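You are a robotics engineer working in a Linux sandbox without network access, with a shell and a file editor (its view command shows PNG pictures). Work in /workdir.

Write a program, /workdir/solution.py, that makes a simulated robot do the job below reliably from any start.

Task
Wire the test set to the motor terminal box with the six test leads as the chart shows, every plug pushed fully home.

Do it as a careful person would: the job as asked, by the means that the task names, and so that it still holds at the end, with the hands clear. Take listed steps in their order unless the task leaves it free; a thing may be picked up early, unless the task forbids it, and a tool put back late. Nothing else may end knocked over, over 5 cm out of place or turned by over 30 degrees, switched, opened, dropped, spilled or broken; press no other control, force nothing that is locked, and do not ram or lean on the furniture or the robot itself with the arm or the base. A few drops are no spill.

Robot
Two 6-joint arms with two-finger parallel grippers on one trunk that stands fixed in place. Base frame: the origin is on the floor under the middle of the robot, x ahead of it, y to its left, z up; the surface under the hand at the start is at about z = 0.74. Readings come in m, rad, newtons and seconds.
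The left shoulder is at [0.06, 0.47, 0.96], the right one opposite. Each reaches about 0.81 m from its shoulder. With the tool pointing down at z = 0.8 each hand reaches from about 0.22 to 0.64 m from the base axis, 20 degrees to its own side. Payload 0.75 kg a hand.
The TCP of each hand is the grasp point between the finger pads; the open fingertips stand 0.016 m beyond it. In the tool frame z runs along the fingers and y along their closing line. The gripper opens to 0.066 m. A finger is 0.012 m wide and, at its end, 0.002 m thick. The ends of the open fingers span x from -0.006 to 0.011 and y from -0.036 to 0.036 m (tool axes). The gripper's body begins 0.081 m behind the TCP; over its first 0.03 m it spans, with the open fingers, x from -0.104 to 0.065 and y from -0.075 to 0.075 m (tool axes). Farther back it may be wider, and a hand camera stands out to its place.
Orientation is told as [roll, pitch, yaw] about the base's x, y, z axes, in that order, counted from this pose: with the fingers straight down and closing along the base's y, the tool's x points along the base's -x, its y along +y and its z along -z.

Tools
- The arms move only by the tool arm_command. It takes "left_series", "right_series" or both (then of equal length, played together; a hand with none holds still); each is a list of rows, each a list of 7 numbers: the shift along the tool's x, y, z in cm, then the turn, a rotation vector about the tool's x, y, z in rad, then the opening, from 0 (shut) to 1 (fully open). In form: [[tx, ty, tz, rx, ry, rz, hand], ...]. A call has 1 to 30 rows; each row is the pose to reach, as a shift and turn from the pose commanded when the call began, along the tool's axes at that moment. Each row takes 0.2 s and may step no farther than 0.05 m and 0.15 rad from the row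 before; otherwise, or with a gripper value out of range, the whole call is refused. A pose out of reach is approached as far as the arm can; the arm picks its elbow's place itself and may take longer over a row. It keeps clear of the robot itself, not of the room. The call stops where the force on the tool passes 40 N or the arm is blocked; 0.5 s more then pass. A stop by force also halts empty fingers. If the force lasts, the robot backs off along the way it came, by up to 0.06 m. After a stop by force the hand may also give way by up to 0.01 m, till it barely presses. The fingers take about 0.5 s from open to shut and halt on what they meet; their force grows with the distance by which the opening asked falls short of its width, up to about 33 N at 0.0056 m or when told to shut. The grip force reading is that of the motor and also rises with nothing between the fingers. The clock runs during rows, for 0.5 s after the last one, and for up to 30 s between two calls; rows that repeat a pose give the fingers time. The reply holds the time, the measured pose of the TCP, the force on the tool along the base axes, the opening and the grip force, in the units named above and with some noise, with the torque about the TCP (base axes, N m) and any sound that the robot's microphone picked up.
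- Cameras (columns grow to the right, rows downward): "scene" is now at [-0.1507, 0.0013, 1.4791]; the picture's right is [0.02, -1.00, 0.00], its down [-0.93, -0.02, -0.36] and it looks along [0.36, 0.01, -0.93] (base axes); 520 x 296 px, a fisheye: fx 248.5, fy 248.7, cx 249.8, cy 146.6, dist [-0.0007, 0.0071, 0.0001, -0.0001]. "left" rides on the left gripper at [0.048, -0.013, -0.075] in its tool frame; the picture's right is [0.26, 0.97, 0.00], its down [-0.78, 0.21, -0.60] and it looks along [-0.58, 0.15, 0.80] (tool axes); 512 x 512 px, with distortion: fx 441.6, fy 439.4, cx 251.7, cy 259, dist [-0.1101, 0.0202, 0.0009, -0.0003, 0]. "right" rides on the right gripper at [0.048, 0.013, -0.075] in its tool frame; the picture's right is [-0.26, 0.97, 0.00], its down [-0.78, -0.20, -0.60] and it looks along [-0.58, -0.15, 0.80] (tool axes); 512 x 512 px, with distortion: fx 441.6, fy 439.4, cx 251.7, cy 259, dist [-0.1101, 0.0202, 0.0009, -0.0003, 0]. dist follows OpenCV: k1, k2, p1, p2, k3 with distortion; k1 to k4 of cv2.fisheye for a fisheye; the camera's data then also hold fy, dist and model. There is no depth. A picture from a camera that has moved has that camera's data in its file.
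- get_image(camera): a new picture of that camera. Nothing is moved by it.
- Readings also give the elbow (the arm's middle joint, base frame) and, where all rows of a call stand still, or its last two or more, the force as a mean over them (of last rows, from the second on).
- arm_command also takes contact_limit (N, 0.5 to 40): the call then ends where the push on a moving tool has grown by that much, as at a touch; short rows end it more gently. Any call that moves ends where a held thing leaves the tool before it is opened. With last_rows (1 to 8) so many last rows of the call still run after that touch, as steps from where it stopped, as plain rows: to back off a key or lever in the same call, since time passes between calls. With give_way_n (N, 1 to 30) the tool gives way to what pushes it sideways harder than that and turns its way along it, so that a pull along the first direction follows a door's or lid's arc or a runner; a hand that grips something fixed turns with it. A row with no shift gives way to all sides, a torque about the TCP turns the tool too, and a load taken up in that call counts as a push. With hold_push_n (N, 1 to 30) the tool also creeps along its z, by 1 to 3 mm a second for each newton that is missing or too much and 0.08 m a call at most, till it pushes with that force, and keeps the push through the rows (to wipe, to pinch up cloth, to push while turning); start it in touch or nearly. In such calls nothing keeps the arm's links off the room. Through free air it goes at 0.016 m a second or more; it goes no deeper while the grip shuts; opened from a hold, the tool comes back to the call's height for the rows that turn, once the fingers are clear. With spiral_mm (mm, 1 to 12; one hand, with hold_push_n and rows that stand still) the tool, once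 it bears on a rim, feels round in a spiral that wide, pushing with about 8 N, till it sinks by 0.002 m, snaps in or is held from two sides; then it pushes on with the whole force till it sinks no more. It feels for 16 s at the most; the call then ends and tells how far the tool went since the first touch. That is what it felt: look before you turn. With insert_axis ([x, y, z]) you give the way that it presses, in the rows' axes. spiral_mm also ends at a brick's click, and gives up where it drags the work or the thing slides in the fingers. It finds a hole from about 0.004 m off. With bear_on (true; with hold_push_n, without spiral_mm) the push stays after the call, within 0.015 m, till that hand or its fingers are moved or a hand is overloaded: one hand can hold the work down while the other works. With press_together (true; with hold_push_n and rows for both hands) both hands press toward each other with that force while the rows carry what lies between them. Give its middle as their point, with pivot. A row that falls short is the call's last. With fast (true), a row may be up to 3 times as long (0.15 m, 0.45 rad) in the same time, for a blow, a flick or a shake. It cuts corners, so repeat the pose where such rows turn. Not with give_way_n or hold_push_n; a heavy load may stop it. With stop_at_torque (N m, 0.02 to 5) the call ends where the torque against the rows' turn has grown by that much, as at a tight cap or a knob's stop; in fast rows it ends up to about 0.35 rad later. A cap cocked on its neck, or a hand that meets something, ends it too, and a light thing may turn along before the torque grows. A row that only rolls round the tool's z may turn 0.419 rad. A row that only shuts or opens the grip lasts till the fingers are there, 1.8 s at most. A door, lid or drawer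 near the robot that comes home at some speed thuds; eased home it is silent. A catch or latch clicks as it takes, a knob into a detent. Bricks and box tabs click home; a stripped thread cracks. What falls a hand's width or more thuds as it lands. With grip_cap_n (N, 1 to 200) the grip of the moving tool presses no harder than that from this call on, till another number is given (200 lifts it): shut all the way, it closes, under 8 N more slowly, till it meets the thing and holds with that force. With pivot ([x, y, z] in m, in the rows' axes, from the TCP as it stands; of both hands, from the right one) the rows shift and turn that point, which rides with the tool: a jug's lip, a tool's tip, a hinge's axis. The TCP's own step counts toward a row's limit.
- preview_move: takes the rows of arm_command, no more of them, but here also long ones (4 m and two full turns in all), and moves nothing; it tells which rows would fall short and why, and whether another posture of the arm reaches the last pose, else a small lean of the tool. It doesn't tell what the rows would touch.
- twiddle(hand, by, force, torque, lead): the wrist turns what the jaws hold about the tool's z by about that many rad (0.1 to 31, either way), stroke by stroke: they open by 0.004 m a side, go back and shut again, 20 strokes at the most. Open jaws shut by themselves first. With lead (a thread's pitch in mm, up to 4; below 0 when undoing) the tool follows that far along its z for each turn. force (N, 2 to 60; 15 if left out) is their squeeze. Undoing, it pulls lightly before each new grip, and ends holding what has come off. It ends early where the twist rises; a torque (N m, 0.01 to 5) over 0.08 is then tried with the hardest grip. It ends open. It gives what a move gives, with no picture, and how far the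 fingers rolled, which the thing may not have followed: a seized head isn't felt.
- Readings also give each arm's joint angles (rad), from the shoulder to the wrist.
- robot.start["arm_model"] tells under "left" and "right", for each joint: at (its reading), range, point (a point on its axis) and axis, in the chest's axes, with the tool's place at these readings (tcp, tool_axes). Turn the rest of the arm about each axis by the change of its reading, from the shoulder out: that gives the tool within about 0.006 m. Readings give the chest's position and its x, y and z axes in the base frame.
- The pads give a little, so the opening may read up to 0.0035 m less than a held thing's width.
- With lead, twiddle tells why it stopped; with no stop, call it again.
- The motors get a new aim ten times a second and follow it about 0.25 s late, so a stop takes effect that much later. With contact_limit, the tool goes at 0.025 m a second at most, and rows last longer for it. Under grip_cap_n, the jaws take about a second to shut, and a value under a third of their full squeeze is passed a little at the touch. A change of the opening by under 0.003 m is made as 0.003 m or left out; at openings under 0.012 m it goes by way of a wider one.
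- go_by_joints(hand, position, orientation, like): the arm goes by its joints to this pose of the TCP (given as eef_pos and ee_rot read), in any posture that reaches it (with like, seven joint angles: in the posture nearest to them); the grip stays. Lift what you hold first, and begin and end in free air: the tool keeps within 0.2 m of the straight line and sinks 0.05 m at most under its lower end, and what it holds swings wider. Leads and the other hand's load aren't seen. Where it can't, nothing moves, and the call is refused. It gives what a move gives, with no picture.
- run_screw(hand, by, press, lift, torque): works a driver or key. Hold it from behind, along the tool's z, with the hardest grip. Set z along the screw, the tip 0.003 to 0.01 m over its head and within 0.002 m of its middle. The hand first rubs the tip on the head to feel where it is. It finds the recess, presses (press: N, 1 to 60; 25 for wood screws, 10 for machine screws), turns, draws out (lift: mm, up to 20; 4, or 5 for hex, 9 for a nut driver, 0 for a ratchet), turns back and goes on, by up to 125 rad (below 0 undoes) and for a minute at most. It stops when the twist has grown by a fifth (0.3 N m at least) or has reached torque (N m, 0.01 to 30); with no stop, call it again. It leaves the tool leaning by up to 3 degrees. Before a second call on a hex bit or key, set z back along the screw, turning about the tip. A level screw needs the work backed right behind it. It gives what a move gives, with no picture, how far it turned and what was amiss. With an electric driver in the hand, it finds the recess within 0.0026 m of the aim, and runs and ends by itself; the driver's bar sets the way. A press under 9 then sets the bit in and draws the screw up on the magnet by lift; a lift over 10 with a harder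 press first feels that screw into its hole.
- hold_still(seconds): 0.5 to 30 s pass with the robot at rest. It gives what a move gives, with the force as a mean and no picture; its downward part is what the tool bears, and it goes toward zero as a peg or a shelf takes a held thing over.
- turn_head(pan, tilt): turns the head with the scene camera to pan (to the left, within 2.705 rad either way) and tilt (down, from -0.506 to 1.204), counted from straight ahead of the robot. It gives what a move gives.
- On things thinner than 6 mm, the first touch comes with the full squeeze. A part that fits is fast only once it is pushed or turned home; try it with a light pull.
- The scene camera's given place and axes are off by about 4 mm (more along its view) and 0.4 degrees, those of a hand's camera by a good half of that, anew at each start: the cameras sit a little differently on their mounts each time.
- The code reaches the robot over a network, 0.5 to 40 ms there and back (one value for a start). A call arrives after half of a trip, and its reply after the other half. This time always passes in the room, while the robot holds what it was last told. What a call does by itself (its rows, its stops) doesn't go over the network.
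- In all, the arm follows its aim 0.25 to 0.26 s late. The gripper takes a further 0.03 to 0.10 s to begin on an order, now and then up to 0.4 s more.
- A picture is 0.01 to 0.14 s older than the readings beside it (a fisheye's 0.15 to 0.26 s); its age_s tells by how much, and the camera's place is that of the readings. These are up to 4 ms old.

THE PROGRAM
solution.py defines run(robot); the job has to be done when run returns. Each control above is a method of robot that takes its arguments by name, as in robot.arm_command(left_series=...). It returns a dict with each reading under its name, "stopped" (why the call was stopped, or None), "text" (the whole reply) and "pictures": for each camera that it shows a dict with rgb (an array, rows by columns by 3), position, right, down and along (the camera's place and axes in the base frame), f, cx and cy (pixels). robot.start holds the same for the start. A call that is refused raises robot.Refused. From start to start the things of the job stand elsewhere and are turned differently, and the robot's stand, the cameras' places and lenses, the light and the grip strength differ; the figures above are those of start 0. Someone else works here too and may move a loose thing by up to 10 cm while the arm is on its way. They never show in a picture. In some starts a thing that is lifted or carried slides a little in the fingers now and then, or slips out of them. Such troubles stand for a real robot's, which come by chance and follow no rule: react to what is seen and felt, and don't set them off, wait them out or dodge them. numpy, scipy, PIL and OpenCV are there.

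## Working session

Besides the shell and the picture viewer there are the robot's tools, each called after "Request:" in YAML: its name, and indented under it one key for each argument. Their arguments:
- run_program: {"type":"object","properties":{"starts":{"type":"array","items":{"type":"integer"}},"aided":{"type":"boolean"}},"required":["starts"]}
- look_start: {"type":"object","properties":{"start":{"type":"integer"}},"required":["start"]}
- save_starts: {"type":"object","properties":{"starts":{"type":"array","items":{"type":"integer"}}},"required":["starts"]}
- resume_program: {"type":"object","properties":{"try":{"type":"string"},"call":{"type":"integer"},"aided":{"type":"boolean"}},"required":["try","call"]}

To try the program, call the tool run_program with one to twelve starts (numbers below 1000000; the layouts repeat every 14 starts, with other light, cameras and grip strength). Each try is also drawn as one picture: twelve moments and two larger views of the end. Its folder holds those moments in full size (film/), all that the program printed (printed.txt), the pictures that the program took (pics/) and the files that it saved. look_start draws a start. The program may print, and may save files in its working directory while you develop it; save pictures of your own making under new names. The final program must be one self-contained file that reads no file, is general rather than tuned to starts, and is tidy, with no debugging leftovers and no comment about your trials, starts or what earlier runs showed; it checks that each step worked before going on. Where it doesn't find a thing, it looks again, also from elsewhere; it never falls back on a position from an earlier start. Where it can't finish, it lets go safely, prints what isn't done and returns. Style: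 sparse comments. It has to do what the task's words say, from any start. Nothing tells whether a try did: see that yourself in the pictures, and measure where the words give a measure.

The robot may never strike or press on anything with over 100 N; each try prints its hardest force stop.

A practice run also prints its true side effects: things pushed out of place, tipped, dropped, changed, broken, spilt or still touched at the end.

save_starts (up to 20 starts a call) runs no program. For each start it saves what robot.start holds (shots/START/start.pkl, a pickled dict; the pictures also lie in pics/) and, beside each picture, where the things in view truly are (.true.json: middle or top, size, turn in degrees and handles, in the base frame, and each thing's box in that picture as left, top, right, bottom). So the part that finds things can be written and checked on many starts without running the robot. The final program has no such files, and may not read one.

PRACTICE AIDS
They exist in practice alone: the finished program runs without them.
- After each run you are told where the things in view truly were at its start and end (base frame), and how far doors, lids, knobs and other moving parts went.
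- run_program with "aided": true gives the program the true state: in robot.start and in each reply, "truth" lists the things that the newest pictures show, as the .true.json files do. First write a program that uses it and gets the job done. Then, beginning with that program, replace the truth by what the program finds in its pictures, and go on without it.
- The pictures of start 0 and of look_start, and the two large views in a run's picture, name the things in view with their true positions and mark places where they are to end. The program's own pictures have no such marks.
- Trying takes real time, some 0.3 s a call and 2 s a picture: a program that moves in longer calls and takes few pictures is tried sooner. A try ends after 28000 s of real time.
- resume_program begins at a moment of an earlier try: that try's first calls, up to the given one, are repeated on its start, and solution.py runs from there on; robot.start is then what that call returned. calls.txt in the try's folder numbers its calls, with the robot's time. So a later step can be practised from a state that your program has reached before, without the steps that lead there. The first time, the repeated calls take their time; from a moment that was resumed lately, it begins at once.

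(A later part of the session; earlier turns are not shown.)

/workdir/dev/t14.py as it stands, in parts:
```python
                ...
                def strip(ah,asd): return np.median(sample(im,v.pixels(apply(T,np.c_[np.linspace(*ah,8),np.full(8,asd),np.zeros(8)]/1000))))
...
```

Request:
run_program:
  starts: [0,1,2,3,4,5]

```text
start 0: the program ran to its end; ended at 4040 s after 3127 calls; force stops 4, the hardest at 63 N; side effects: none; picture: runs/012_start0/film.png
truly, at the start (base frame, m): blue test lead middle [0.419, 0.464, 0.743]; blue plug middle [0.51, 0.356, 0.746], turned -126.0 degrees; white test lead middle [0.389, 0.308, 0.743]; white plug middle [0.515, 0.254, 0.746], turned -128.0 degrees; white plug middle [0.474, 0.2, 0.746], turned -127.0 degrees; red test lead middle [0.358, 0.106, 0.743]; red plug middle [0.498, 0.088, 0.746], turned -111.0 degrees; red plug middle [0.474, 0.025, 0.746], turned -111.0 degrees; black test lead middle [0.294, -0.044, 0.743]; black plug middle [0.43, -0.025, 0.746], turned -96.0 degrees; black plug middle [0.423, -0.092, 0.746], turned -96.0 degrees; yellow test lead middle [0.36, -0.27, 0.743]; yellow plug middle [0.468, -0.179, 0.746], turned -64.0 degrees; yellow plug middle [0.498, -0.24, 0.746], turned -64.0 degrees; green test lead middle [0.387, -0.379, 0.743]; green plug middle [0.503, -0.306, 0.746], turned -72.0 degrees
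truly, at the end (base frame, m): blue test lead middle [0.418, 0.002, 0.773]; blue plug middle [0.527, 0.154, 0.795], turned -90.0 degrees; white test lead middle [0.431, -0.075, 0.779]; white plug middle [0.527, 0.078, 0.795], turned -90.0 degrees; red test lead middle [0.422, 0.073, 0.767]; black test lead middle [0.411, -0.064, 0.766]; black plug middle [0.527, 0.04, 0.795], turned -90.0 degrees; yellow test lead middle [0.368, 0.066, 0.757]; yellow plug middle [0.308, -0.024, 0.748], turned -106.0 degrees; green test lead middle [0.409, -0.003, 0.768]; green plug middle [0.527, 0.116, 0.795], turned -90.0 degrees
Not done: the yellow lead is not fully home at both ends.

start 1: the program ran to its end; ended at 2122 s after 1637 calls; force stops 5, the hardest at 52 N; side effects: none; picture: runs/012_start1/film.png
truly, at the start (base frame, m): blue test lead middle [0.357, 0.414, 0.743]; white test lead middle [0.302, 0.255, 0.743]; white plug middle [0.438, 0.27, 0.746], turned -98.0 degrees; white plug middle [0.428, 0.202, 0.746], turned -98.0 degrees; red test lead middle [0.3, 0.006, 0.743]; red plug middle [0.411, 0.094, 0.746], turned -65.0 degrees; red plug middle [0.439, 0.032, 0.746], turned -66.0 degrees; black test lead middle [0.355, -0.119, 0.743]; black plug middle [0.479, -0.058, 0.746], turned -79.0 degrees; black plug middle [0.49, -0.125, 0.746], turned -75.0 degrees; yellow test lead middle [0.307, -0.173, 0.744]; yellow plug middle [0.44, -0.196, 0.747], turned -107.0 degrees; yellow plug middle [0.421, -0.266, 0.746], turned -118.0 degrees; green test lead middle [0.443, -0.352, 0.743]; green plug middle [0.577, -0.323, 0.746], turned -92.0 degrees
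truly, at the end (base frame, m): blue test lead middle [0.421, 0.005, 0.772]; blue plug middle [0.527, -0.154, 0.795], turned -90.0 degrees; white test lead middle [0.33, 0.003, 0.754]; white plug middle [0.527, 0.078, 0.795], turned -90.0 degrees; white plug middle [0.267, -0.171, 0.747], turned -125.0 degrees; red test lead middle [0.421, 0.078, 0.765]; red plug middle [0.527, -0.078, 0.795], turned -90.0 degrees; black test lead middle [0.41, -0.075, 0.764]; black plug middle [0.527, -0.192, 0.795], turned -90.0 degrees; yellow test lead middle [0.437, 0.068, 0.776]; yellow plug middle [0.527, -0.04, 0.795], turned -90.0 degrees; green test lead middle [0.41, -0.006, 0.769]; green plug middle [0.527, 0.116, 0.795], turned -91.0 degrees; green plug middle [0.527, -0.116, 0.795], turned -90.0 degrees
Not done: the white lead is not fully home at both ends.

start 2: the program ran to its end; ended at 1005 s after 897 calls; force stops 0; side effects: none; picture: runs/012_start2/film.png
truly, at the start (base frame, m): blue test lead middle [0.436, 0.383, 0.743]; blue plug middle [0.566, 0.414, 0.746], turned -89.0 degrees; blue plug middle [0.579, 0.346, 0.746], turned -99.0 degrees; white test lead middle [0.365, 0.284, 0.743]; white plug middle [0.5, 0.261, 0.746], turned -117.0 degrees; white plug middle [0.471, 0.199, 0.746], turned -116.0 degrees; red test lead middle [0.296, 0.034, 0.743]; red plug middle [0.428, 0.083, 0.746], turned -83.0 degrees; red plug middle [0.436, 0.016, 0.746], turned -83.0 degrees; black test lead middle [0.299, -0.113, 0.743]; black plug middle [0.428, -0.069, 0.746], turned -85.0 degrees; black plug middle [0.434, -0.137, 0.746], turned -86.0 degrees; yellow test lead middle [0.339, -0.211, 0.743]; yellow plug middle [0.479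, -0.193, 0.746], turned -97.0 degrees; yellow plug middle [0.47, -0.261, 0.746], turned -97.0 degrees; green test lead middle [0.394, -0.353, 0.743]
truly, at the end (base frame, m): blue test lead middle [0.419, 0.002, 0.77]; blue plug middle [0.527, -0.154, 0.795], turned -90.0 degrees; white test lead middle [0.425, -0.071, 0.773]; white plug middle [0.527, 0.078, 0.795], turned -90.0 degrees; white plug middle [0.527, -0.23, 0.795], turned -90.0 degrees; red test lead middle [0.42, 0.077, 0.765]; red plug middle [0.527, -0.078, 0.795], turned -90.0 degrees; black test lead middle [0.41, -0.074, 0.763]; black plug middle [0.527, -0.192, 0.795], turned -90.0 degrees; yellow test lead middle [0.404, 0.074, 0.765]; yellow plug middle [0.527, -0.04, 0.795], turned -90.0 degrees; green test lead middle [0.41, -0.005, 0.768]; green plug middle [0.527, 0.116, 0.795], turned -91.0 degrees; green plug middle [0.527, -0.116, 0.795], turned -90.0 degrees

start 3: the program ran to its end; ended at 1357 s after 1258 calls; force stops 0; side effects: none; picture: runs/012_start3/film.png
truly, at the start (base frame, m): blue test lead middle [0.412, 0.282, 0.743]; blue plug middle [0.548, 0.32, 0.746], turned -89.0 degrees; blue plug middle [0.55, 0.252, 0.746], turned -89.0 degrees; white test lead middle [0.347, 0.123, 0.743]; white plug middle [0.457, 0.199, 0.746], turned -73.0 degrees; white plug middle [0.484, 0.137, 0.746], turned -71.0 degrees; red test lead middle [0.342, 0.082, 0.744]; red plug middle [0.483, 0.093, 0.747], turned -93.0 degrees; black test lead middle [0.311, -0.066, 0.743]; black plug middle [0.442, -0.104, 0.746], turned -120.0 degrees; black plug middle [0.408, -0.163, 0.746], turned -121.0 degrees; yellow test lead middle [0.361, -0.151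, 0.743]; yellow plug middle [0.497, -0.19, 0.746], turned -120.0 degrees; yellow plug middle [0.463, -0.249, 0.746], turned -120.0 degrees; green test lead middle [0.298, -0.445, 0.743]; green plug middle [0.427, -0.399, 0.746], turned -85.0 degrees
truly, at the end (base frame, m): blue test lead middle [0.419, -0.05, 0.77]; blue plug middle [0.527, 0.104, 0.795], turned -90.0 degrees; blue plug middle [0.527, -0.204, 0.795], turned -90.0 degrees; white test lead middle [0.442, -0.116, 0.769]; white plug middle [0.527, 0.028, 0.795], turned -88.0 degrees; white plug middle [0.527, -0.28, 0.795], turned -93.0 degrees; red test lead middle [0.443, 0.009, 0.775]; black test lead middle [0.418, -0.107, 0.765]; black plug middle [0.527, -0.01, 0.795], turned -90.0 degrees; black plug middle [0.527, -0.242, 0.795], turned -90.0 degrees; yellow test lead middle [0.447, -0.005, 0.777]; yellow plug middle [0.527, 0.142, 0.795], turned -95.0 degrees; yellow plug middle [0.527, -0.09, 0.795], turned -90.0 degrees; green test lead middle [0.41, -0.054, 0.767]; green plug middle [0.527, 0.066, 0.795], turned -91.0 degrees; green plug middle [0.527, -0.166, 0.795], turned -90.0 degrees

start 4: the program ran to its end; ended at 870 s after 764 calls; force stops 1, the hardest at 53 N; side effects: none; picture: runs/012_start4/film.png
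truly, at the start (base frame, m): blue test lead middle [0.374, 0.438, 0.743]; blue plug middle [0.503, 0.495, 0.746], turned -80.0 degrees; blue plug middle [0.515, 0.427, 0.746], turned -80.0 degrees; white test lead middle [0.459, 0.386, 0.743]; white plug middle [0.584, 0.433, 0.746], turned -125.0 degrees; white plug middle [0.546, 0.377, 0.746], turned -125.0 degrees; red test lead middle [0.351, 0.292, 0.743]; red plug middle [0.484, 0.243, 0.746], turned -124.0 degrees; red plug middle [0.446, 0.187, 0.746], turned -124.0 degrees; black test lead middle [0.328, -0.047, 0.743]; black plug middle [0.426, 0.049, 0.746], turned -59.0 degrees; black plug middle [0.46, -0.01, 0.746], turned -59.0 degrees; yellow test lead middle [0.271, -0.146, 0.743]; yellow plug middle [0.364, -0.04, 0.746], turned -55.0 degrees; yellow plug middle [0.403, -0.095, 0.746], turned -55.0 degrees; green test lead middle [0.257, -0.272, 0.743]
truly, at the end (base frame, m): blue test lead middle [0.418, 0.1, 0.774]; blue plug middle [0.527, -0.054, 0.795], turned -90.0 degrees; white test lead middle [0.433, 0.007, 0.778]; white plug middle [0.527, -0.13, 0.795], turned -90.0 degrees; red test lead middle [0.419, 0.178, 0.77]; red plug middle [0.527, 0.022, 0.795], turned -90.0 degrees; black test lead middle [0.41, 0.026, 0.764]; black plug middle [0.527, 0.14, 0.795], turned -90.0 degrees; black plug middle [0.527, -0.092, 0.795], turned -90.0 degrees; yellow test lead middle [0.406, 0.183, 0.764]; yellow plug middle [0.527, 0.06, 0.795], turned -90.0 degrees; green test lead middle [0.409, 0.1, 0.767]; green plug middle [0.527, -0.016, 0.795], turned -90.0 degrees

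start 5: the program ran to its end; ended at 1263 s after 1112 calls; force stops 1, the hardest at 40 N; side effects: none; picture: runs/012_start5/film.png
truly, at the start (base frame, m): blue test lead middle [0.345, 0.311, 0.743]; blue plug middle [0.482, 0.344, 0.746], turned -90.0 degrees; blue plug middle [0.482, 0.276, 0.746], turned -90.0 degrees; white test lead middle [0.359, 0.119, 0.743]; white plug middle [0.477, 0.188, 0.746], turned -74.0 degrees; white plug middle [0.496, 0.122, 0.746], turned -74.0 degrees; red test lead middle [0.323, -0.032, 0.743]; red plug middle [0.444, 0.041, 0.746], turned -73.0 degrees; red plug middle [0.464, -0.024, 0.746], turned -73.0 degrees; black test lead middle [0.313, -0.153, 0.743]; black plug middle [0.442, -0.1, 0.746], turned -84.0 degrees; black plug middle [0.445, -0.165, 0.747], turned -81.0 degrees; yellow test lead middle [0.352, -0.201, 0.743]; yellow plug middle [0.492, -0.21, 0.746], turned -106.0 degrees; yellow plug middle [0.473, -0.273, 0.746], turned -114.0 degrees; green test lead middle [0.332, -0.355, 0.743]
truly, at the end (base frame, m): blue test lead middle [0.419, -0.05, 0.768]; blue plug middle [0.527, 0.104, 0.795], turned -90.0 degrees; blue plug middle [0.527, -0.204, 0.795], turned -90.0 degrees; white test lead middle [0.453, -0.121, 0.772]; white plug middle [0.527, 0.028, 0.795], turned 90.0 degrees; red test lead middle [0.438, 0.01, 0.77]; black test lead middle [0.41, -0.132, 0.764]; black plug middle [0.527, -0.01, 0.795], turned -90.0 degrees; yellow test lead middle [0.476, 0.048, 0.786]; yellow plug middle [0.527, 0.142, 0.795], turned -88.0 degrees; yellow plug middle [0.527, -0.09, 0.795], turned -90.0 degrees; green test lead middle [0.409, -0.052, 0.766]; green plug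 middle [0.527, 0.066, 0.795], turned -89.0 degrees; green plug middle [0.527, -0.166, 0.795], turned -90.0 degrees
```

```bash
cd /workdir && for s in 0 1; do echo "--- $s"; grep "==\|!!\|Error" runs/012_start$s/log.txt | grep -v "== check\|== chart" | cut -c1-130 | head -90; done
```

```text
--- 0
[48] == lay red left [0.471 0.028] -22 to [0.37  0.028] -20 0.1974
[69] == lay yellow right [ 0.463 -0.18 ] 29 to [ 0.39 -0.18] 20 0.1213
[88] == direct black left [ 0.426 -0.024] -5 (0, 5)
[135] == seated black (0, 5) 0.01638
[143] == direct black right [ 0.418 -0.09 ] -8 (1, 4)
[180] == seated black (1, 4) 0.0175
[188] == lay white left [0.512 0.262] -37 to [0.43  0.277] -20 0.2543
[209] == lay white left [0.4722 0.2068] -37 to [0.39   0.2068] 0 0.1505
[228] == direct red left [0.495 0.092] -21 (0, 0)
[266] == seated red (0, 0) 0.01716
[272] == lay red left [0.3709 0.0201] -44 to [ 0.31 -0.02] -20 0.1266
[289] == direct red right [ 0.3136 -0.0247] -75 (1, 1)
[291] !! setback no clear way to [ 0.31 -0.01  0.79]
[293] == direct red right [ 0.3136 -0.0227] -75 (1, 1)
[329] == seated red (1, 1) 0.01735
[335] == lay yellow right [ 0.3931 -0.1813] 15 to [0.33 0.02] 20 0.07026
[354] == direct yellow left [0.3309 0.0211] 37 (0, 1)
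[392] == seated yellow (0, 1) 0.017
[398] == direct yellow right [ 0.4751 -0.1853] -74 (1, 0)
[398] !! setback no clear way to [ 0.47 -0.15  0.79]
[402] == lay yellow right [ 0.4751 -0.1853] -75 to [ 0.31 -0.02] 0 0.09015
[421] == direct yellow right [ 0.3024 -0.0303] 1 (1, 0)
[427] !! setback the yellow plug is no longer seen in the fingers
[436] == direct yellow right [ 0.3038 -0.0251] 0 (1, 0)
[438] !! setback the yellow plug is not where it was
[442] == direct yellow right [ 0.3038 -0.0231] -1 (1, 0)
[457] !! setback the yellow plug is no longer seen in the fingers
[547] !! setback a yellow plug was not found
[607] !! setback a yellow plug was not found
[667] !! setback a yellow plug was not found
[672] == lay white left [0.3938 0.2076] -6 to [0.33 0.04] 0 0.2724
[693] == direct white left [0.4418 0.2616] 21 (0, 4)
[733] == seated white (0, 4) 0.01404
[749] == seated white (0, 4) 0.01689
[753] == direct white right [0.338  0.0349] -24 (1, 5)
[792] == seated white (1, 5) None
[802] !! setback the white plug is not in its socket
[805] !! setback the white plug is out of reach
[807] !! setback the white plug is out of reach
[809] !! setback the white plug is out of reach
[811] !! setback the white plug is out of reach
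[813] !! setback the white plug is out of reach
[815] !! setback the white plug is out of reach
[817] !! setback the white plug is out of reach
[821] == lay green right [ 0.5   -0.307] 16 to [ 0.43  -0.086] -20 0.7408
[840] == direct green right [ 0.52  -0.367] -44 (1, 2)
[876] == seated green (1, 2) 0.01791
[882] == lay green right [ 0.4314 -0.0871] 14 to [0.33  0.035] 0 0.1094
[899] == direct green left [0.333  0.0332] 36 (0, 3)
[948] == seated green (0, 3) 0.01725
[954] == lay blue left [0.505 0.362] -37 to [0.35  0.176] -20 1.113
[977] == lay blue left [0.3564 0.1703] -38 to [0.35  0.127] -20 0.9863
[996] == direct blue left [0.543 0.402] 28 (0, 2)
[1038] == seated blue (0, 2) 0.01651
[1044] == lay blue left [0.3561 0.1261] -52 to [ 0.31  -0.065] 0 0.293
[1063] == direct blue right [ 0.3139 -0.0687] -30 (1, 3)
[1105] == seated blue (1, 3) 0.01764
[1131] == home 10
[1133] !! setback the white plug is out of reach
[1135] !! setback the white plug is out of reach
[1137] !! setback the white plug is out of reach
[1139] !! setback the white plug is out of reach
[1141] !! setback the white plug is out of reach
[1143] !! setback the white plug is out of reach
[1145] !! setback the white plug is out of reach
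[1147] !! setback the white plug is out of reach
[1149] !! setback the white plug is out of reach
[1151] !! setback the white plug is out of reach
[1212] !! setback a yellow plug was not found
[1272] !! setback a yellow plug was not found
[1332] !! setback a yellow plug was not found
[1392] !! setback a yellow plug was not found
[1452] !! setback a yellow plug was not found
[1512] !! setback a yellow plug was not found
[1572] !! setback a yellow plug was not found
[1632] !! setback a yellow plug was not found
[1692] !! setback a yellow plug was not found
[1752] !! setback a yellow plug was not found
[1775] == home 10
[1777] !! setback the white plug is out of reach
[1779] !! setback the white plug is out of reach
[1781] !! setback the white plug is out of reach
[1783] !! setback the white plug is out of reach
[1785] !! setback the white plug is out of reach
[1787] !! setback the white plug is out of reach
[1789] !! setback the white plug is out of reach
[1791] !! setback the white plug is out of reach
[1793] !! setback the white plug is out of reach
[1795] !! setback the white plug is out of reach
[1856] !! setback a yellow plug was not found
--- 1
[50] == lay white left [0.435 0.209] -8 to [0.37  0.179] 0 0.1701
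[71] == lay black right [ 0.476 -0.06 ] 14 to [ 0.41 -0.03] 0 0.1743
[91] == direct red left [0.417 0.097] 23 (0, 0)
[129] == seated red (0, 0) 0.01723
[135] == lay red left [0.445 0.035] -22 to [ 0.33  -0.005] 0 0.09061
[151] == direct red right [ 0.3175 -0.0206] -69 (1, 1)
[153] !! setback no clear way to [ 0.31 -0.    0.79]
[155] == direct red right [ 0.3175 -0.0186] -68 (1, 1)
[195] == seated red (1, 1) 0.01724
[201] == lay yellow right [ 0.436 -0.193] -15 to [ 0.37  -0.208] -20 0.3536
[220] == direct black left [ 0.4121 -0.0323] 5 (0, 5)
[261] == seated black (0, 5) 0.01638
[267] == direct black right [ 0.488 -0.128] -6 (1, 4)
[304] == seated black (1, 4) 0.01787
[314] == lay white left [0.375  0.1786] -2 to [ 0.31 -0.02] -20 0.1266
[333] == direct white left [0.445 0.271] 24 (0, 4)
[338] !! setback the left hand met something
[343] == direct white left [0.445 0.271] 24 (0, 4)
[348] !! setback the fingers did not get down beside the white plug
[353] == direct white left [0.445 0.271] 24 (0, 4)
[409] == seated white (0, 4) 0.008003
[425] == seated white (0, 4) 0.01677
[429] == direct white right [ 0.3148 -0.0231] -48 (1, 5)
[450] !! setback the panel is hidden
[461] == direct white right [ 0.3502 -0.2232] -46 (1, 5)
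[463] !! setback the white plug is not where it was
[470] == direct white right [ 0.3502 -0.2252] -47 (1, 5)
[472] !! setback the white plug is not where it was
[479] == direct white right [ 0.3502 -0.2252] -47 (1, 5)
[481] !! setback the white plug is not where it was
[488] == direct white right [ 0.3522 -0.2252] -46 (1, 5)
[506] !! setback the panel is hidden
[528] == direct white right [ 0.378 -0.17 ] -54 (1, 5)
[530] !! setback the white plug is not where it was
[537] == lay yellow right [ 0.3778 -0.1733] -53 to [0.31  0.035] 0 0.1536
[558] == direct yellow right [ 0.3698 -0.1993] -45 (1, 0)
[600] == seated yellow (1, 0) 0.0173
[604] == direct yellow left [0.2945 0.0412] 98 (0, 1)
[606] !! setback no clear way to [0.3  0.02 0.79]
[608] == direct yellow left [0.2945 0.0432] 98 (0, 1)
[755] !! setback the yellow plug did not find its socket
[764] == direct yellow left [0.3535 0.2038] 73 (0, 1)
[809] == seated yellow (0, 1) 0.01515
[825] == seated yellow (0, 1) 0.01742
[831] == lay blue left [0.467 0.327] -29 to [0.33  0.132] 50 0.8739
[850] == direct blue left [0.491 0.387] 31 (0, 2)
[890] == seated blue (0, 2) 0.01716
[896] == lay blue left [0.341  0.1248] 14 to [ 0.33  -0.005] 20 0.1344
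[913] == direct blue right [ 0.3202 -0.0129] 14 (1, 3)
[951] == seated blue (1, 3) 0.01849
[957] == lay green right [ 0.575 -0.315] 0 to [ 0.41  -0.098] -50 0.9184
[978] == direct green right [ 0.553 -0.369] -52 (1, 2)
[1014] == seated green (1, 2) 0.01791
[1018] == direct green left [ 0.4204 -0.0995] -23 (0, 3)
[1072] == seated green (0, 3) 0.01768
[1098] == home 11
[1112] == direct white right [ 0.266 -0.168] -36 (1, 5)
[1124] !! setback the fingers did not get down beside the white plug
[1127] == direct white right [ 0.268 -0.168] -35 (1, 5)
[1139] !! setback the fingers did not get down beside the white plug
[1142] == direct white right [ 0.268 -0.168] -35 (1, 5)
[1154] !! setback the fingers did not get down beside the white plug
[1157] == direct white right [ 0.268 -0.168] -35 (1, 5)
[1169] !! setback the fingers did not get down beside the white plug
[1172] == direct white right [ 0.268 -0.168] -35 (1, 5)
[1184] !! setback the fingers did not get down beside the white plug
[1187] == direct white right [ 0.268 -0.168] -35 (1, 5)
[1199] !! setback the fingers did not get down beside the white plug
[1202] == direct white right [ 0.268 -0.168] -35 (1, 5)
[1214] !! setback the fingers did not get down beside the white plug
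[1217] == direct white right [ 0.268 -0.168] -35 (1, 5)
[1229] !! setback the fingers did not get down beside the white plug
[1232] == direct white right [ 0.268 -0.168] -36 (1, 5)
[1244] !! setback the fingers did not get down beside the white plug
[1247] == direct white right [ 0.266 -0.168] -36 (1, 5)
[1259] !! setback the fingers did not get down beside the white plug
[1285] == home 11
[1287] == direct white right [ 0.268 -0.168] -35 (1, 5)
[1299] !! setback the fingers did not get down beside the white plug
[1302] == direct white right [ 0.268 -0.168] -36 (1, 5)
[1314] !! setback the fingers did not get down beside the white plug
[1317] == direct white right [ 0.268 -0.168] -36 (1, 5)
[1329] !! setback the fingers did not get down beside the white plug
[1332] == direct white right [ 0.266 -0.168] -36 (1, 5)
[1344] !! setback the fingers did not get down beside the white plug
[1347] == direct white right [ 0.268 -0.168] -35 (1, 5)
[1359] !! setback the fingers did not get down beside the white plug
[1362] == direct white right [ 0.268 -0.168] -36 (1, 5)
[1374] !! setback the fingers did not get down beside the white plug
[1377] == direct white right [ 0.268 -0.168] -35 (1, 5)
```

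View /workdir/runs/012_start2/film.png

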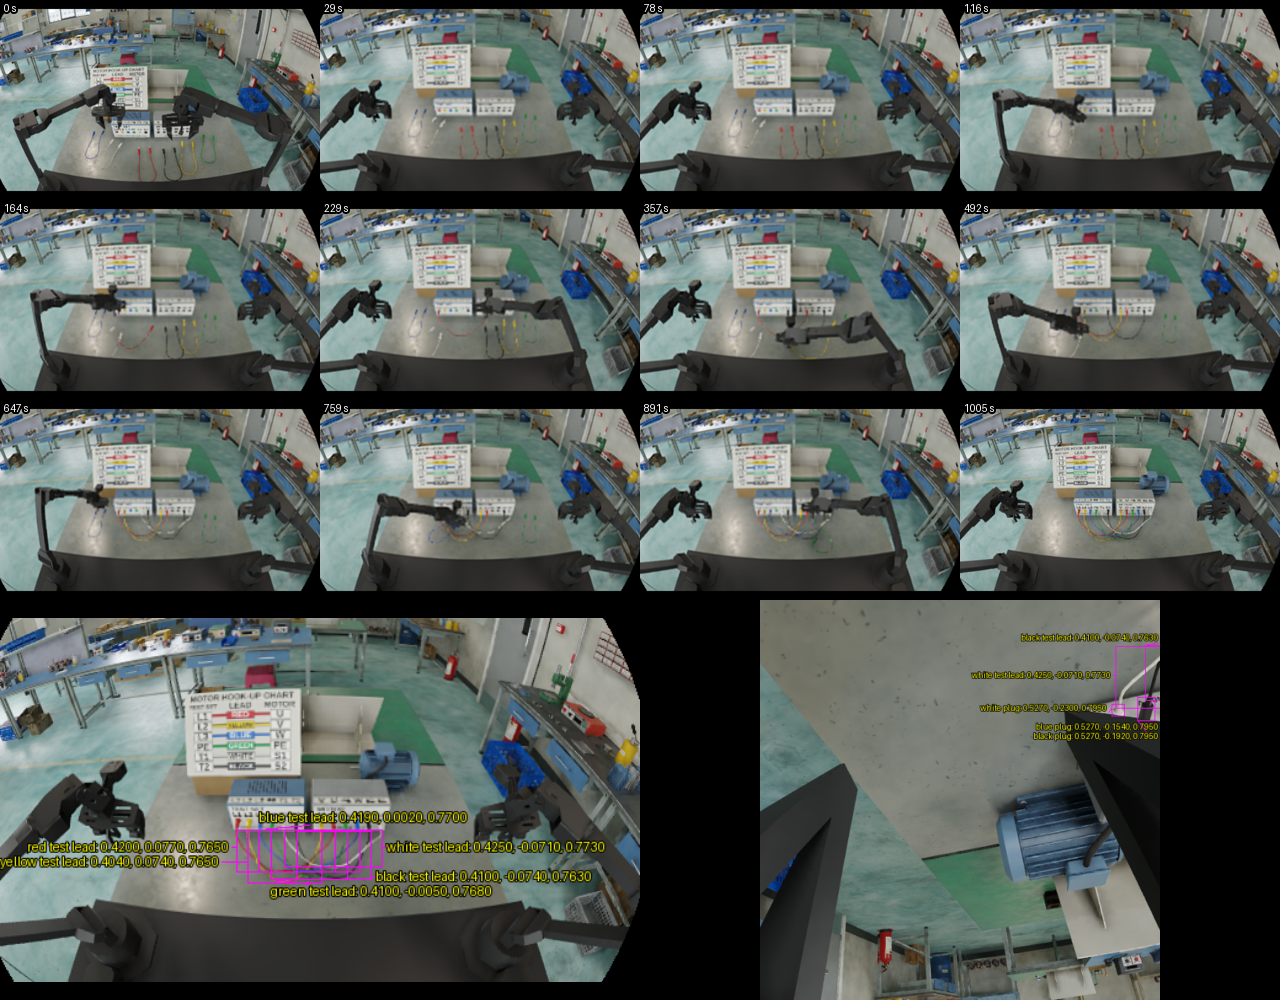

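```bash
cd /workdir && cat > dev/ov.py <<'E'
import sys,glob,re
# compact overview of logs: ov.py run [starts]
for d in sorted(glob.glob(f'/workdir/runs/{sys.argv[1]}_start*'),key=lambda d:int(d.split('start')[1])):
    s=d.split('start')[1]
    if len(sys.argv)>2 and s not in sys.argv[2:]: continue
    out=[];last=None
    for l in open(d+'/log.txt'):
        m=re.match(r'\[(\d+)\] (.*)',l)
        if not m:
            if 'Error' in l: out.append(l.strip())
            continue
        n,t=m.groups(); w=t.split()
        if t.startswith('== lay'): x=f'{w[2][:3]}{w[3][0].upper()}'
        elif t.startswith('== direct'): x=f'{w[2][:3].upper()}{w[3][0]}'
        elif t.startswith('== seated'): x='=%s'%(w[-1] if w[-1]=='None' else '%.1f'%(1e3*float(w[-1])))
        elif t.startswith('!!'): x=f'<{n} '+' '.join(w[2:]).replace('the ','')[:44]+'>'
        elif t.startswith('== home'): x='HOME'+w[-1]
        elif t.startswith('== check'): x='c'+'/'.join(re.findall(r'[\d.]+',t.split(')')[1]))
        elif t.startswith('== ') and w[1] not in('chart','time'): x=f'[{n} '+' '.join(w[1:4])+']'
        elif t.startswith('mv') or t.startswith('  mv'):
            x=f'STOP@{n}' if 'force' in t.split('op ')[-1] or 'block' in t.split('op ')[-1] else None
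        else: x=None
        if x:
            key=re.sub(r'<\d+','<',x)
            if key==last and x[0]=='<': out[-1]+='+'
            else: out.append(x)
            last=key
    print(s,':',' '.join(out)[:1500]); print()
E
python dev/ov.py 012 2 3 4 5; for s in 0 1 4 5; do grep -n "  mv" runs/012_start$s/log.txt | awk -F' op ' '{ if (split($2,a," ")>1) print }' | cut -c1-260 | head -8; done
```

```text
2 : whiL whiL REDl =17.0 redL REDr =17.8 yelR BLAr STOP@239 =17.2 BLAr =17.0 yelR YELr =17.7 YELl =14.8 =15.0 =16.4 whiL WHIl =17.6 WHIr <517 panel is hidden> WHIr =17.8 bluL bluL BLUl =17.5 bluL BLUr =17.3 greR GREr =18.0 GREl STOP@838 =14.0 =17.2 c17.2 c16.4/16.4/16.4 c17.2 c17. c16.6/16.3/16.9 c17.1 c17.8 c17.4 c17.4 c17.2 c17.6 c17.1 HOME12

3 : blaR REDl =17.2 redL REDr =17.4 yelR BLAr STOP@224 =11.3 STOP@240 =16.4 BLAr =17.4 whiL WHIl <316 white plug cannot be taken that way> WHIl <327 white plug cannot be taken that way> WHIl <344 white plug cannot be taken that way> WHIl <355 white plug is not where it was> WHIl <366 white plug cannot be taken that way> WHIl =16.5 WHIr =14.3 =16.6 yelR YELr =16.9 YELl <701 yellow plug did not find its socket> YELl <719 yellow plug sits askew in fingers> YELl =16.4 bluL BLUl STOP@830 =17.0 bluL BLUr =17.3 greR GREr =17.0 GREr <986 panel is hidden> GREl STOP@1045 =17.6 c17.2 c16.5/16.5/16.6 c17.2 c17.3 c16./16.1/16.7 =17.2 c16.5/16.4/16.2 c16.1/16./16.2 =17.3 c17.3 c17.3 c17.2 c17.2 c14.8/14.8/14.7 =18.7 HOME9 c17.2 c16.5/16.5/16.6 c17.1 c17.3 c14.9/17.3/17. c16.3/15.9/16.2 =17.3 c17.3 c17.3 c17.4 c17.4 c17.4 c16.9 HOME11 c17.1 c16.6/16.5/16.5 c17.2 c17.3 c14.8/16.6/17. c17.6 c17.3 c17.4 c17.4 c17.3 c17.2 c16.9 HOME12

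4 : BLAl =16.2 =17.1 BLAr =16.8 yelR YELr =17.3 YELl =17.2 REDl =17.3 REDl =16.8 greR GREr =16.9 GREl =17.9 whiL WHIl =16.8 whiL <532 white plug is not where it was> whiL WHIr =16.6 bluL BLUl =17.3 BLUl STOP@676 <677 fingers did not close on blue plug alone> BLUl STOP@712 =12.1 STOP@726 =17.5 c17.1 c17.2 c17.2 c17.2 c16.3/16.5/16.5 c17.3 c17.4 c17.4 c17.7 c17.8 c17.2 c16.8 HOME12

5 : whiL blaR REDl =17.2 REDr =17.3 yelR yelR BLAr <241 fingers did not get down beside black plug> BLAr <273 fingers did not get down beside black plug> BLAr <305 fingers did not get down beside black plug> BLAr <335 fingers did not get down beside black plug> BLAr <365 fingers did not close on black plug alone> BLAr =16.5 BLAr =17.4 yelR whiL WHIl =14.4 STOP@554 =15.7 STOP@568 =16.0 WHIr <588 fingers did not close on white plug alone> WHIr <602 fingers did not close on white plug alone> WHIr <619 white plug is no longer seen in fingers> WHIr =5.8 =15.1 =16.6 YELr =16.6 yelR YELl STOP@829 =17.6 bluL BLUl =17.3 bluL BLUr =17.9 greR GREr =17.7 GREr STOP@1061 =16.1 STOP@1075 =17.6 c17.2 c17.2 c17.1 c17.3 c17.1 c17.1 c17. c17.2 c17.5 c17.3 c17.2 c16.8 HOME12

297:[127]   mv left [518.6  41.3 806.4] q [0.89, 0.98, 0.92, -0.52, 0.98, 1.11] lag [60.  44.9 30.9] F [-26.9   9.4   1.5] op 0.0117  heard: snap
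305:[131]   mv left [519.3  42.3 806.6] q [0.88, 0.99, 0.91, -0.52, 0.99, 1.1] lag [75.  59.  35.6] F [ 4.5 -6.4  2.6] op 0.0117 stopped in row 2 (left hand): the force on the tool passed its limit at 40 N (the readings are from after the stop); the commanded 
309:[133]   mv left [519.5  41.2 806.5] q [0.88, 0.99, 0.9, -0.51, 0.99, 1.1] lag [ 4.7 -5.9 20.3] F [-10.5  13.2   0. ] op 0.0117  stops so far: 1, the hardest at 40 N
311:[134]   mv left [520.3  39.2 807.6] q [0.88, 0.99, 0.89, -0.51, 0.99, 1.1] lag [ 4.  -3.9 19.3] F [-6.3  7.4  0.4] op 0.0238  stops so far: 1, the hardest at 40 N
315:[136]   mv left [497.5  37.5 850.2] q [0.92, 0.87, 0.99, -0.51, 1.03, 1.11] lag [-1.  -4.5 26.1] F [  9.2 -11.5  -2.2] op 0.0238  stops so far: 1, the hardest at 40 N
316:[137]   mv left [482.5  34.9 873.4] q [0.94, 0.81, 1.02, -0.51, 1.06, 1.12] lag [ 1.2 -3.  26. ] F [  8.1 -11.5  -1.8] op 0.0238  stops so far: 1, the hardest at 40 N
317:[138]   mv left [278.1 318.4 980.3] q [0.81, -0.42, 2.27, -0.33, 1.07, 0.91] lag [3.2 2.4 7.3] F [ 2.5 -4.2  0.9] op 0.0659  stops so far: 1, the hardest at 40 N
318:[139]   mv left [ 247.9  401.7 1051.3] q [0.53, -0.73, 2.22, -0.22, 1.36, 0.54] lag [ 4.5 -1.3 10.7] F [-1.  -1.3 -3.3] op 0.0659  stops so far: 1, the hardest at 40 N
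275:[121]   mv left [522.8 235.3 806.9] q [0.59, 0.57, 1.75, -0.73, 0.49, 1.11] lag [26.1 14.1 23.7] F [-18.5   3.2  -1.8] op 0.0118  heard: snap
321:[149]   mv left [278.3  -3.8 870.9] q [1.28, 0.63, 1.3, -0.41, 1.19, 1.39] lag [ 0.3 -7.6 25.1] F [ 0.2  0.9 -4.5] op 0.0238  heard: thud
396:[187]   mv right [517.  -78.4 806.7] q [0.77, 0.88, 1.07, -0.23, 0.95, 0.9] lag [ 53.8 -39.6  29.7] F [-28.2  -8.5   0.4] op 0.0118  heard: snap
529:[255]   mv left [526.3  45.7 806.9] q [0.86, 0.98, 0.91, -0.45, 0.98, 0.98] lag [65.2 52.7 33.2] F [-31.9  11.2   0.6] op 0.0118  heard: snap
533:[257]   mv left [526.2  47.1 807.2] q [0.86, 0.98, 0.92, -0.46, 0.98, 0.98] lag [71.  56.2 40.2] F [-28.2   3.2  -0.4] op 0.0118 stopped in row 4 (left hand): the arm was blocked; the commanded pose is now the measured one stops so far: 1 stopped in row 4 
537:[259]   mv left [526.5  45.4 807.1] q [0.86, 0.98, 0.92, -0.46, 0.98, 0.98] lag [ 5.5 -3.8 18.6] F [-0.8 -0.1  2.5] op 0.0118  stops so far: 1
539:[260]   mv left [527.2  43.9 807.5] q [0.86, 0.98, 0.92, -0.45, 0.97, 0.98] lag [ 4.8 -2.3 18.3] F [ 0.7 -1.5  0.5] op 0.0238  stops so far: 1
543:[262]   mv left [506.1  44.1 847.3] q [0.89, 0.86, 1.02, -0.46, 1.0, 0.99] lag [-0.1 -3.1 26.1] F [ 8.5 -9.7 -2.5] op 0.0238  stops so far: 1
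221:[80]   mv left [517.1 142.1 807.1] q [0.72, 0.71, 1.46, -0.51, 0.68, 1.08] lag [48.2 34.5 32. ] F [-26.9   5.3  -2. ] op 0.0118  heard: snap
336:[138]   mv right [521.2 -91.7 805.5] q [0.8, 0.8, 1.29, -0.56, 0.74, 1.09] lag [ 40.7 -27.3  28. ] F [-19.   -4.9  -2.5] op 0.0118  heard: snap
458:[206]   mv right [517.  56. 805.] q [0.91, 1.09, 0.75, -0.3, 0.72, 1.12] lag [ 62.3 -44.6  30.6] F [-22.1  -9.5   0.5] op 0.0118  heard: snap
541:[248]   mv left [516.5 293.3 807.1] q [0.44, 0.49, 1.9, -0.67, 0.36, 1.07] lag [24.9 10.  25. ] F [-17.4   1.2  -0.9] op 0.0118  heard: snap
623:[288]   mv left [517.6  26.1 806.4] q [0.77, 0.92, 1.0, -0.01, 0.81, 0.82] lag [53.9 37.9 29.1] F [-22.    6.   -0.4] op 0.0118  heard: snap
712:[332]   mv left [517.7 331.6 807. ] q [0.35, 0.45, 1.97, -0.69, 0.27, 0.99] lag [27.5 10.4 28.9] F [-20.9   1.3  -2.8] op 0.0118  heard: snap
831:[397]   mv right [515.9 -17.3 805.7] q [0.88, 0.93, 1.04, -0.49, 0.77, 1.13] lag [ 51.  -36.9  28.5] F [-18.3  -5.4  -1.8] op 0.0118  heard: snap
923:[443]   mv left [515.2 217.4 807. ] q [0.61, 0.58, 1.73, -0.7, 0.51, 1.22] lag [34.3 19.  29.4] F [-24.8   5.3  -1.3] op 0.0118  heard: snap
272:[119]   mv left [511.1 177.1 806.3] q [0.69, 0.62, 1.64, -0.66, 0.54, 1.24] lag [32.4 19.  25.4] F [-21.9   5.2   0.5] op 0.0119  heard: snap
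359:[163]   mv right [ 514.7 -129.9  805.9] q [0.75, 0.71, 1.46, -0.58, 0.64, 1.23] lag [ 43.5 -29.5  30.3] F [-25.8  -6.6  -0.5] op 0.0119  heard: snap
748:[367]   mv right [ 372.8 -148.   889.7] q [0.77, 0.41, 1.58, 0.05, 1.15, 0.55] lag [4.2 2.9 9.6] F [-5.6 -5.3 -0.1] op 0.0657  heard: thud, thud
815:[398]   mv right [515.8 -14.2 806. ] q [0.86, 0.96, 0.98, -0.42, 0.8, 1.22] lag [ 52.9 -36.7  29.8] F [-20.9  -8.1   0.5] op 0.0119  heard: snap
902:[440]   mv right [ 518.7 -243.5  805.8] q [0.52, 0.55, 1.76, -0.49, 0.46, 1.0] lag [ 28.1 -11.9  26.4] F [-21.2  -3.9  -1.6] op 0.0121  heard: snap
1074:[538]   mv left [509.2  26.2 805.8] q [0.9, 0.97, 0.95, -0.49, 0.93, 1.13] lag [60.1 46.2 30.8] F [-27.9  11.1   0.2] op 0.0139  heard: snap
1105:[554]   mv left [509.2  25.3 804.3] q [0.89, 1.0, 0.88, -0.44, 0.99, 1.08] lag [71.4 55.2 34.4] F [-35.6  15.6   1. ] op 0.0139 stopped in row 4 (left hand): the arm was blocked; the commanded pose is now the measured one stops so far: 1 stopped in row 4 
1109:[556]   mv left [509.3  25.4 804.8] q [0.89, 1.0, 0.88, -0.44, 0.99, 1.07] lag [ 5.  -4.6 20.9] F [ 4.9 -8.2  1.1] op 0.0139  stops so far: 1
```

```bash
cd /workdir && cat > dev/pushes.py <<'E'
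import sys,glob,re
for d in sorted(glob.glob(f'/workdir/runs/{sys.argv[1]}_start*'),key=lambda d:int(d.split('start')[1])):
    s=d.split('start')[1]
    if len(sys.argv)>2 and s not in sys.argv[2:]: continue
    out=[];tag=''
    for l in open(d+'/log.txt'):
        m=re.match(r'\[(\d+)\] (.*)',l)
        if not m: continue
        n,t=m.groups(); w=t.split()
        if w[0]=='mv':
            arm=w[1][0]; op=re.search(r'op ([\d.]+)',t).group(1)
            if 'heard' in t: tag+='*'+re.search(r'heard: (\w+)',t).group(1)[0]
            if 'stopped in' in t: tag+='B' if 'blocked' in t else 'S'
        if w[0]=='push': out.append(f'{w[1]}:{float(w[2]):.1f}{tag}'); tag=''; pop=op
        if t.startswith('== seated'):
            print(s,n,arm,w[2][:3],w[3][1]+w[4][0],'%.1f'%(1e3*float(pop)),' '.join(out),'=>',w[-1] if w[-1]=='None' else '%.1f'%(1e3*float(w[-1])),tag); out=[]; tag=''
E
python dev/pushes.py 012; ls runs/012_start0/ ; grep -n "snap" runs/012_start0/calls.txt | head -3
```

```text
0 135 l bla 05 11.7 7:9.4 13:10.4 18:11.9 22:15.5*s 25:16.2 28:16.2S => 16.4 
0 180 r bla 14 11.7 7:10.1 13:13.0 18:16.3*s 22:17.2 25:17.2 => 17.5 
0 266 l red 00 11.7 7:8.0 13:11.0 18:12.3 22:16.5*s 25:16.6 => 17.2 
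0 329 r red 11 11.7 7:10.2 13:12.7 18:17.2*s 22:17.2 => 17.4 
0 392 l yel 01 11.7 7:9.1 13:14.6 18:16.2*s 22:16.2 => 17.0 
0 733 l whi 04 12.1 7:6.4SSB 13:10.2 18:12.1 22:13.1 25:13.4 28:13.8B => 14.0 
0 749 l whi 04 12.1 7:14.2 13:18.3*s 18:18.3 22:18.3 25:18.4 28:18.4B => 16.9 
0 792 r whi 15 11.7 7:14.8 13:18.2 18:18.5 22:18.4 => None 
0 876 r gre 12 11.7 7:9.9 13:13.2 18:17.3*s 22:17.3 => 17.9 
0 948 l gre 03 12.1 7:7.0 13:8.9 18:10.6 22:13.5 25:15.0*s 28:15.1 31:15.4 34:15.5B => 17.2 
0 1038 l blu 02 11.7 7:7.4 13:10.1 18:11.0 22:12.4 25:14.3 28:16.2*s 31:16.3 => 16.5 
0 1105 r blu 13 12.1 7:4.9 13:9.1 18:10.5 22:13.4 25:15.8*s 28:15.9 => 17.6 
0 2496 r whi 15 12.1 7:5.4 13:8.6 18:11.2 22:15.3*s 25:15.1 28:15.2 31:15.2 34:15.1S => 18.4 
1 129 l red 00 11.8 7:7.6 13:11.4 18:15.8*s 22:16.4 25:16.5 => 17.2 
1 195 r red 11 11.8 7:5.9*t 13:10.8 18:12.7 22:16.4*s 25:17.2 28:17.1 => 17.2 
1 261 l bla 05 11.8 7:6.3 13:10.7 18:12.0 22:13.4 25:17.1*s 28:17.2B => 16.4 
1 304 r bla 14 11.8 7:6.8 13:11.7 18:13.9 22:17.8*s 25:17.8 => 17.9 
1 409 l whi 04 11.8 7:5.7S 13:7.9 18:8.0 22:8.4S => 8.0 
1 425 l whi 04 11.8 7:9.7 13:11.8 18:16.4*s 22:16.4 25:16.5 28:16.8S => 16.8 
1 600 r yel 10 11.8 7:7.3SS*t*t 13:10.1 18:12.0 22:13.9 25:16.7*s 28:16.7B => 17.3 
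1 809 l yel 01 13.9 7:4.0 13:4.2 18:4.3 22:5.1 25:6.6 28:18.6 31:18.8 => 15.2 
1 825 l yel 01 13.9 7:15.0 13:17.4*s 18:17.4 22:17.4 25:17.4 28:17.4 => 17.4 
1 890 l blu 02 11.8 7:7.1 13:10.4 18:11.8 22:15.6*s 25:16.4 28:16.5 => 17.2 
1 951 r blu 13 12.4 7:10.0 13:13.3 18:16.8*s 22:17.1 => 18.5 
1 1014 r gre 12 11.8 7:11.8 13:16.2 18:18.0*s 22:17.9 => 17.9 
1 1072 l gre 03 11.8 7:5.0 13:9.5 18:10.9 22:11.8 25:14.5*s 28:15.7 31:15.7 34:15.7B => 17.7 
2 122 l red 00 11.8 7:8.3 13:11.6 18:12.9 22:16.9*s 25:16.9 => 17.0 
2 185 r red 11 11.8 7:5.9 13:10.4 18:12.1 22:14.7 25:16.8*s 28:16.9 => 17.8 
2 243 r bla 05 11.8 7:9.3 13:11.5 18:14.8 22:16.9*s 25:17.1B => 17.2 
2 284 r bla 14 11.8 7:8.9 13:11.8 18:14.7 22:16.9*s 25:16.9 => 17.0 
2 345 r yel 10 11.8 7:10.7 13:16.5*s 18:16.8 22:16.8 => 17.7 
2 395 l yel 01 11.8 7:5.8 13:9.5 18:10.8 22:11.1 25:12.1 28:12.4 31:13.6 34:16.1 => 14.8 
2 415 l yel 01 11.8 7:14.8 13:14.9 18:15.0 22:15.2 25:15.3 28:15.4 31:15.8 34:16.4 => 15.0 
2 435 l yel 01 12.0 7:15.3 13:15.3 18:15.4 22:15.5 25:16.8*s 28:17.0 31:17.4 34:19.1 => 16.4 
2 497 l whi 04 11.8 7:7.0 13:10.7 18:12.5 22:16.2*s 25:16.6 => 17.6 
2 563 r whi 15 11.8 7:6.7 13:10.9 18:15.0*s 22:16.2 25:16.4 => 17.8 
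2 656 l blu 02 11.8 7:8.5 13:12.0 18:15.7*s 22:16.9 25:16.9 => 17.5 
2 723 r blu 13 11.8 7:8.7 13:8.9 18:9.4 22:17.0*s 25:16.9 => 17.3 
2 786 r gre 12 11.8 7:6.5 13:11.5 18:15.1 22:17.3*s 25:17.3 => 18.0 
2 842 l gre 03 11.8 7:5.6 13:10.5 18:12.2 22:13.0 25:13.8 28:15.7 31:18.7 34:19.8B => 14.0 
2 858 l gre 03 11.8 7:13.9 13:14.0 18:14.6 22:15.9 25:17.0*s 28:17.4 => 17.2 
3 105 l red 00 11.8 7:6.1 13:10.7 18:12.5 22:15.9*s 25:16.8 28:16.8 => 17.2 
3 166 r red 11 11.8 7:10.7 13:12.9 18:16.8*s 22:16.7 => 17.4 
3 228 r bla 05 11.8 7:4.8 13:5.7 18:6.2 22:6.3 25:6.4B => 11.3 
3 244 r bla 05 11.8 7:15.3 13:16.9 18:18.6 22:20.6 25:21.6 28:22.5*sB => 16.4 
3 281 r bla 14 11.8 7:9.6 13:13.9 18:17.1*s 22:17.2 => 17.4 
3 414 l whi 04 11.9 7:9.9 13:11.9 18:15.8*s 22:15.8 => 16.5 
3 463 r whi 15 13.3 7:7.4 13:12.0 18:13.2 22:14.0 25:14.2 28:14.8 31:14.9 34:14.9 => 14.3 
3 479 r whi 15 12.9 7:15.2 13:15.2 18:15.4 22:15.9 25:16.8 28:17.3 => 16.6 
3 546 r yel 10 11.8 7:8.3 13:12.1 18:14.1 22:16.3 25:17.3 28:17.7*s => 16.9 
3 763 l yel 01 11.9 7:8.0 13:12.5 18:16.4*s 22:16.4 => 16.4 
3 834 l blu 02 11.8 7:6.4 13:10.2 18:10.6 22:11.3 25:12.7 28:16.5*s 31:16.6B => 17.0 
3 904 r blu 13 12.0 7:7.5 13:10.9 18:12.0 22:14.4 25:16.5*s 28:16.6 => 17.3 
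3 967 r gre 12 11.8 7:9.5 13:12.4 18:16.3*s 22:17.1 25:17.0 => 17.0 
3 1049 l gre 03 12.5 7:4.3 13:8.6 18:11.3 22:13.5 25:15.3*s 28:15.4B => 17.6 
3 1087 l whi 04 11.9 7:16.2 13:16.3 18:16.4 22:16.4 => 17.2 
3 1121 r yel 10 11.8 7:16.4 13:17.6 18:17.6 22:17.5 => 17.3 
3 1157 r whi 15 12.9 7:16.0 13:16.4 18:16.9*s 22:17.5 25:17.7 => 18.7 
3 1205 r bla 05 12.0 7:16.5 13:17.7 18:17.8 22:17.8 => 17.3 
4 86 l bla 05 11.8 7:6.1 13:10.0 18:11.4 22:12.8 25:16.5*s 28:16.5 => 16.2 
4 102 l bla 05 11.8 7:15.9 13:15.9 18:15.9 22:15.9 25:15.9 28:16.0 => 17.1 
4 144 r bla 14 11.8 7:9.0 13:12.0 18:16.6*s 22:16.6 => 16.8 
4 212 r yel 10 11.8 7:9.2 13:12.4 18:16.6*s 22:16.6 => 17.3 
4 254 l yel 01 11.8 7:8.3 13:12.3 18:16.9*s 22:17.0 => 17.2 
4 296 l red 11 11.8 7:8.0 13:11.8 18:15.6*s 22:17.1 25:17.2 => 17.3 
4 340 l red 00 11.8 7:7.4 13:10.6 18:12.4 22:16.2*s 25:16.8 28:16.8 => 16.8 
4 405 r gre 12 11.8 7:8.0 13:12.2 18:16.4*s 22:17.0 25:17.0 => 16.9 
4 449 l gre 03 11.8 7:5.7 13:10.2 18:12.2 22:15.9*s 25:16.4 => 17.9 
4 510 l whi 04 11.8 7:7.2 13:13.1 18:17.7*s 22:17.7 => 16.8 
4 597 r whi 15 11.8 7:6.9 13:11.3 18:15.9*s 22:15.9 => 16.6 
4 664 l blu 02 11.8 7:6.8 13:10.9 18:13.3 22:16.3*s 25:17.4 28:17.4 => 17.3 
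4 716 l blu 13 12.5 7:7.9S 13:10.8 18:11.0 22:12.0B => 12.1 
4 730 l blu 13 12.5 7:14.4 13:18.8*s 18:19.5 22:19.5 25:19.5B => 17.5 
5 125 l red 00 11.9 7:8.9 13:12.5 18:16.5*s 22:16.5 => 17.2 
5 169 r red 11 11.9 7:7.9 13:11.2 18:12.9 22:16.8*s 25:16.9 => 17.3 
5 406 r bla 05 11.9 7:9.7*t 13:12.2 18:15.5*s 22:17.0 25:17.0 => 16.5 
5 446 r bla 14 12.1 7:8.6 13:11.7 18:16.3*s 22:16.8 => 17.4 
5 544 l whi 04 13.9 7:8.3 13:12.4 18:13.8 22:17.9*s 25:17.9 => 14.4 
5 558 l whi 04 13.9 7:14.6 13:14.6 18:14.6 22:14.7 25:14.7B => 15.7 
5 572 l whi 04 13.9 7:15.3 13:15.4 18:15.4 22:15.4 25:15.5B => 16.0 
5 673 r whi 15 12.6 7:8.9 13:10.5 18:10.6 22:11.0 25:12.7 28:14.3 31:16.0 34:18.4 => 5.8 
5 689 r whi 15 11.7 7:10.3 13:12.0 18:14.8 22:17.8*s 25:17.8 28:18.0 => 15.1 
5 709 r whi 15 0.0 7:15.8 13:15.7 18:15.8 22:15.8 25:16.0 28:17.6 31:18.3 34:24.8S => 16.6 
5 754 r yel 10 11.9 7:5.8 13:10.0 18:11.7 22:13.1 25:16.9*s 28:16.9 => 16.6 
5 833 l yel 01 11.9 7:5.3 13:6.2 18:7.8 22:14.4*s 25:14.4 28:14.5 31:14.5 34:14.6S => 17.6 
5 896 l blu 02 11.9 7:8.0 13:11.8 18:16.7*s 22:16.7 => 17.3 
5 964 r blu 13 11.9 7:8.0 13:11.0 18:12.4 22:15.1 25:15.2*s 28:16.3 31:16.6 => 17.9 
5 1025 r gre 12 11.9 7:10.1 13:12.8 18:16.6*s 22:17.1 => 17.7 
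5 1065 r gre 03 11.9 7:8.7 13:12.3 18:14.5 22:17.6*sB => 16.1 
5 1079 r gre 03 11.9 7:17.5 13:17.5 18:17.6 22:17.6 25:17.6B => 17.6 
calls.txt
ev.pkl
film
film.png
log.txt
pics
printed.txt
solution.py
```

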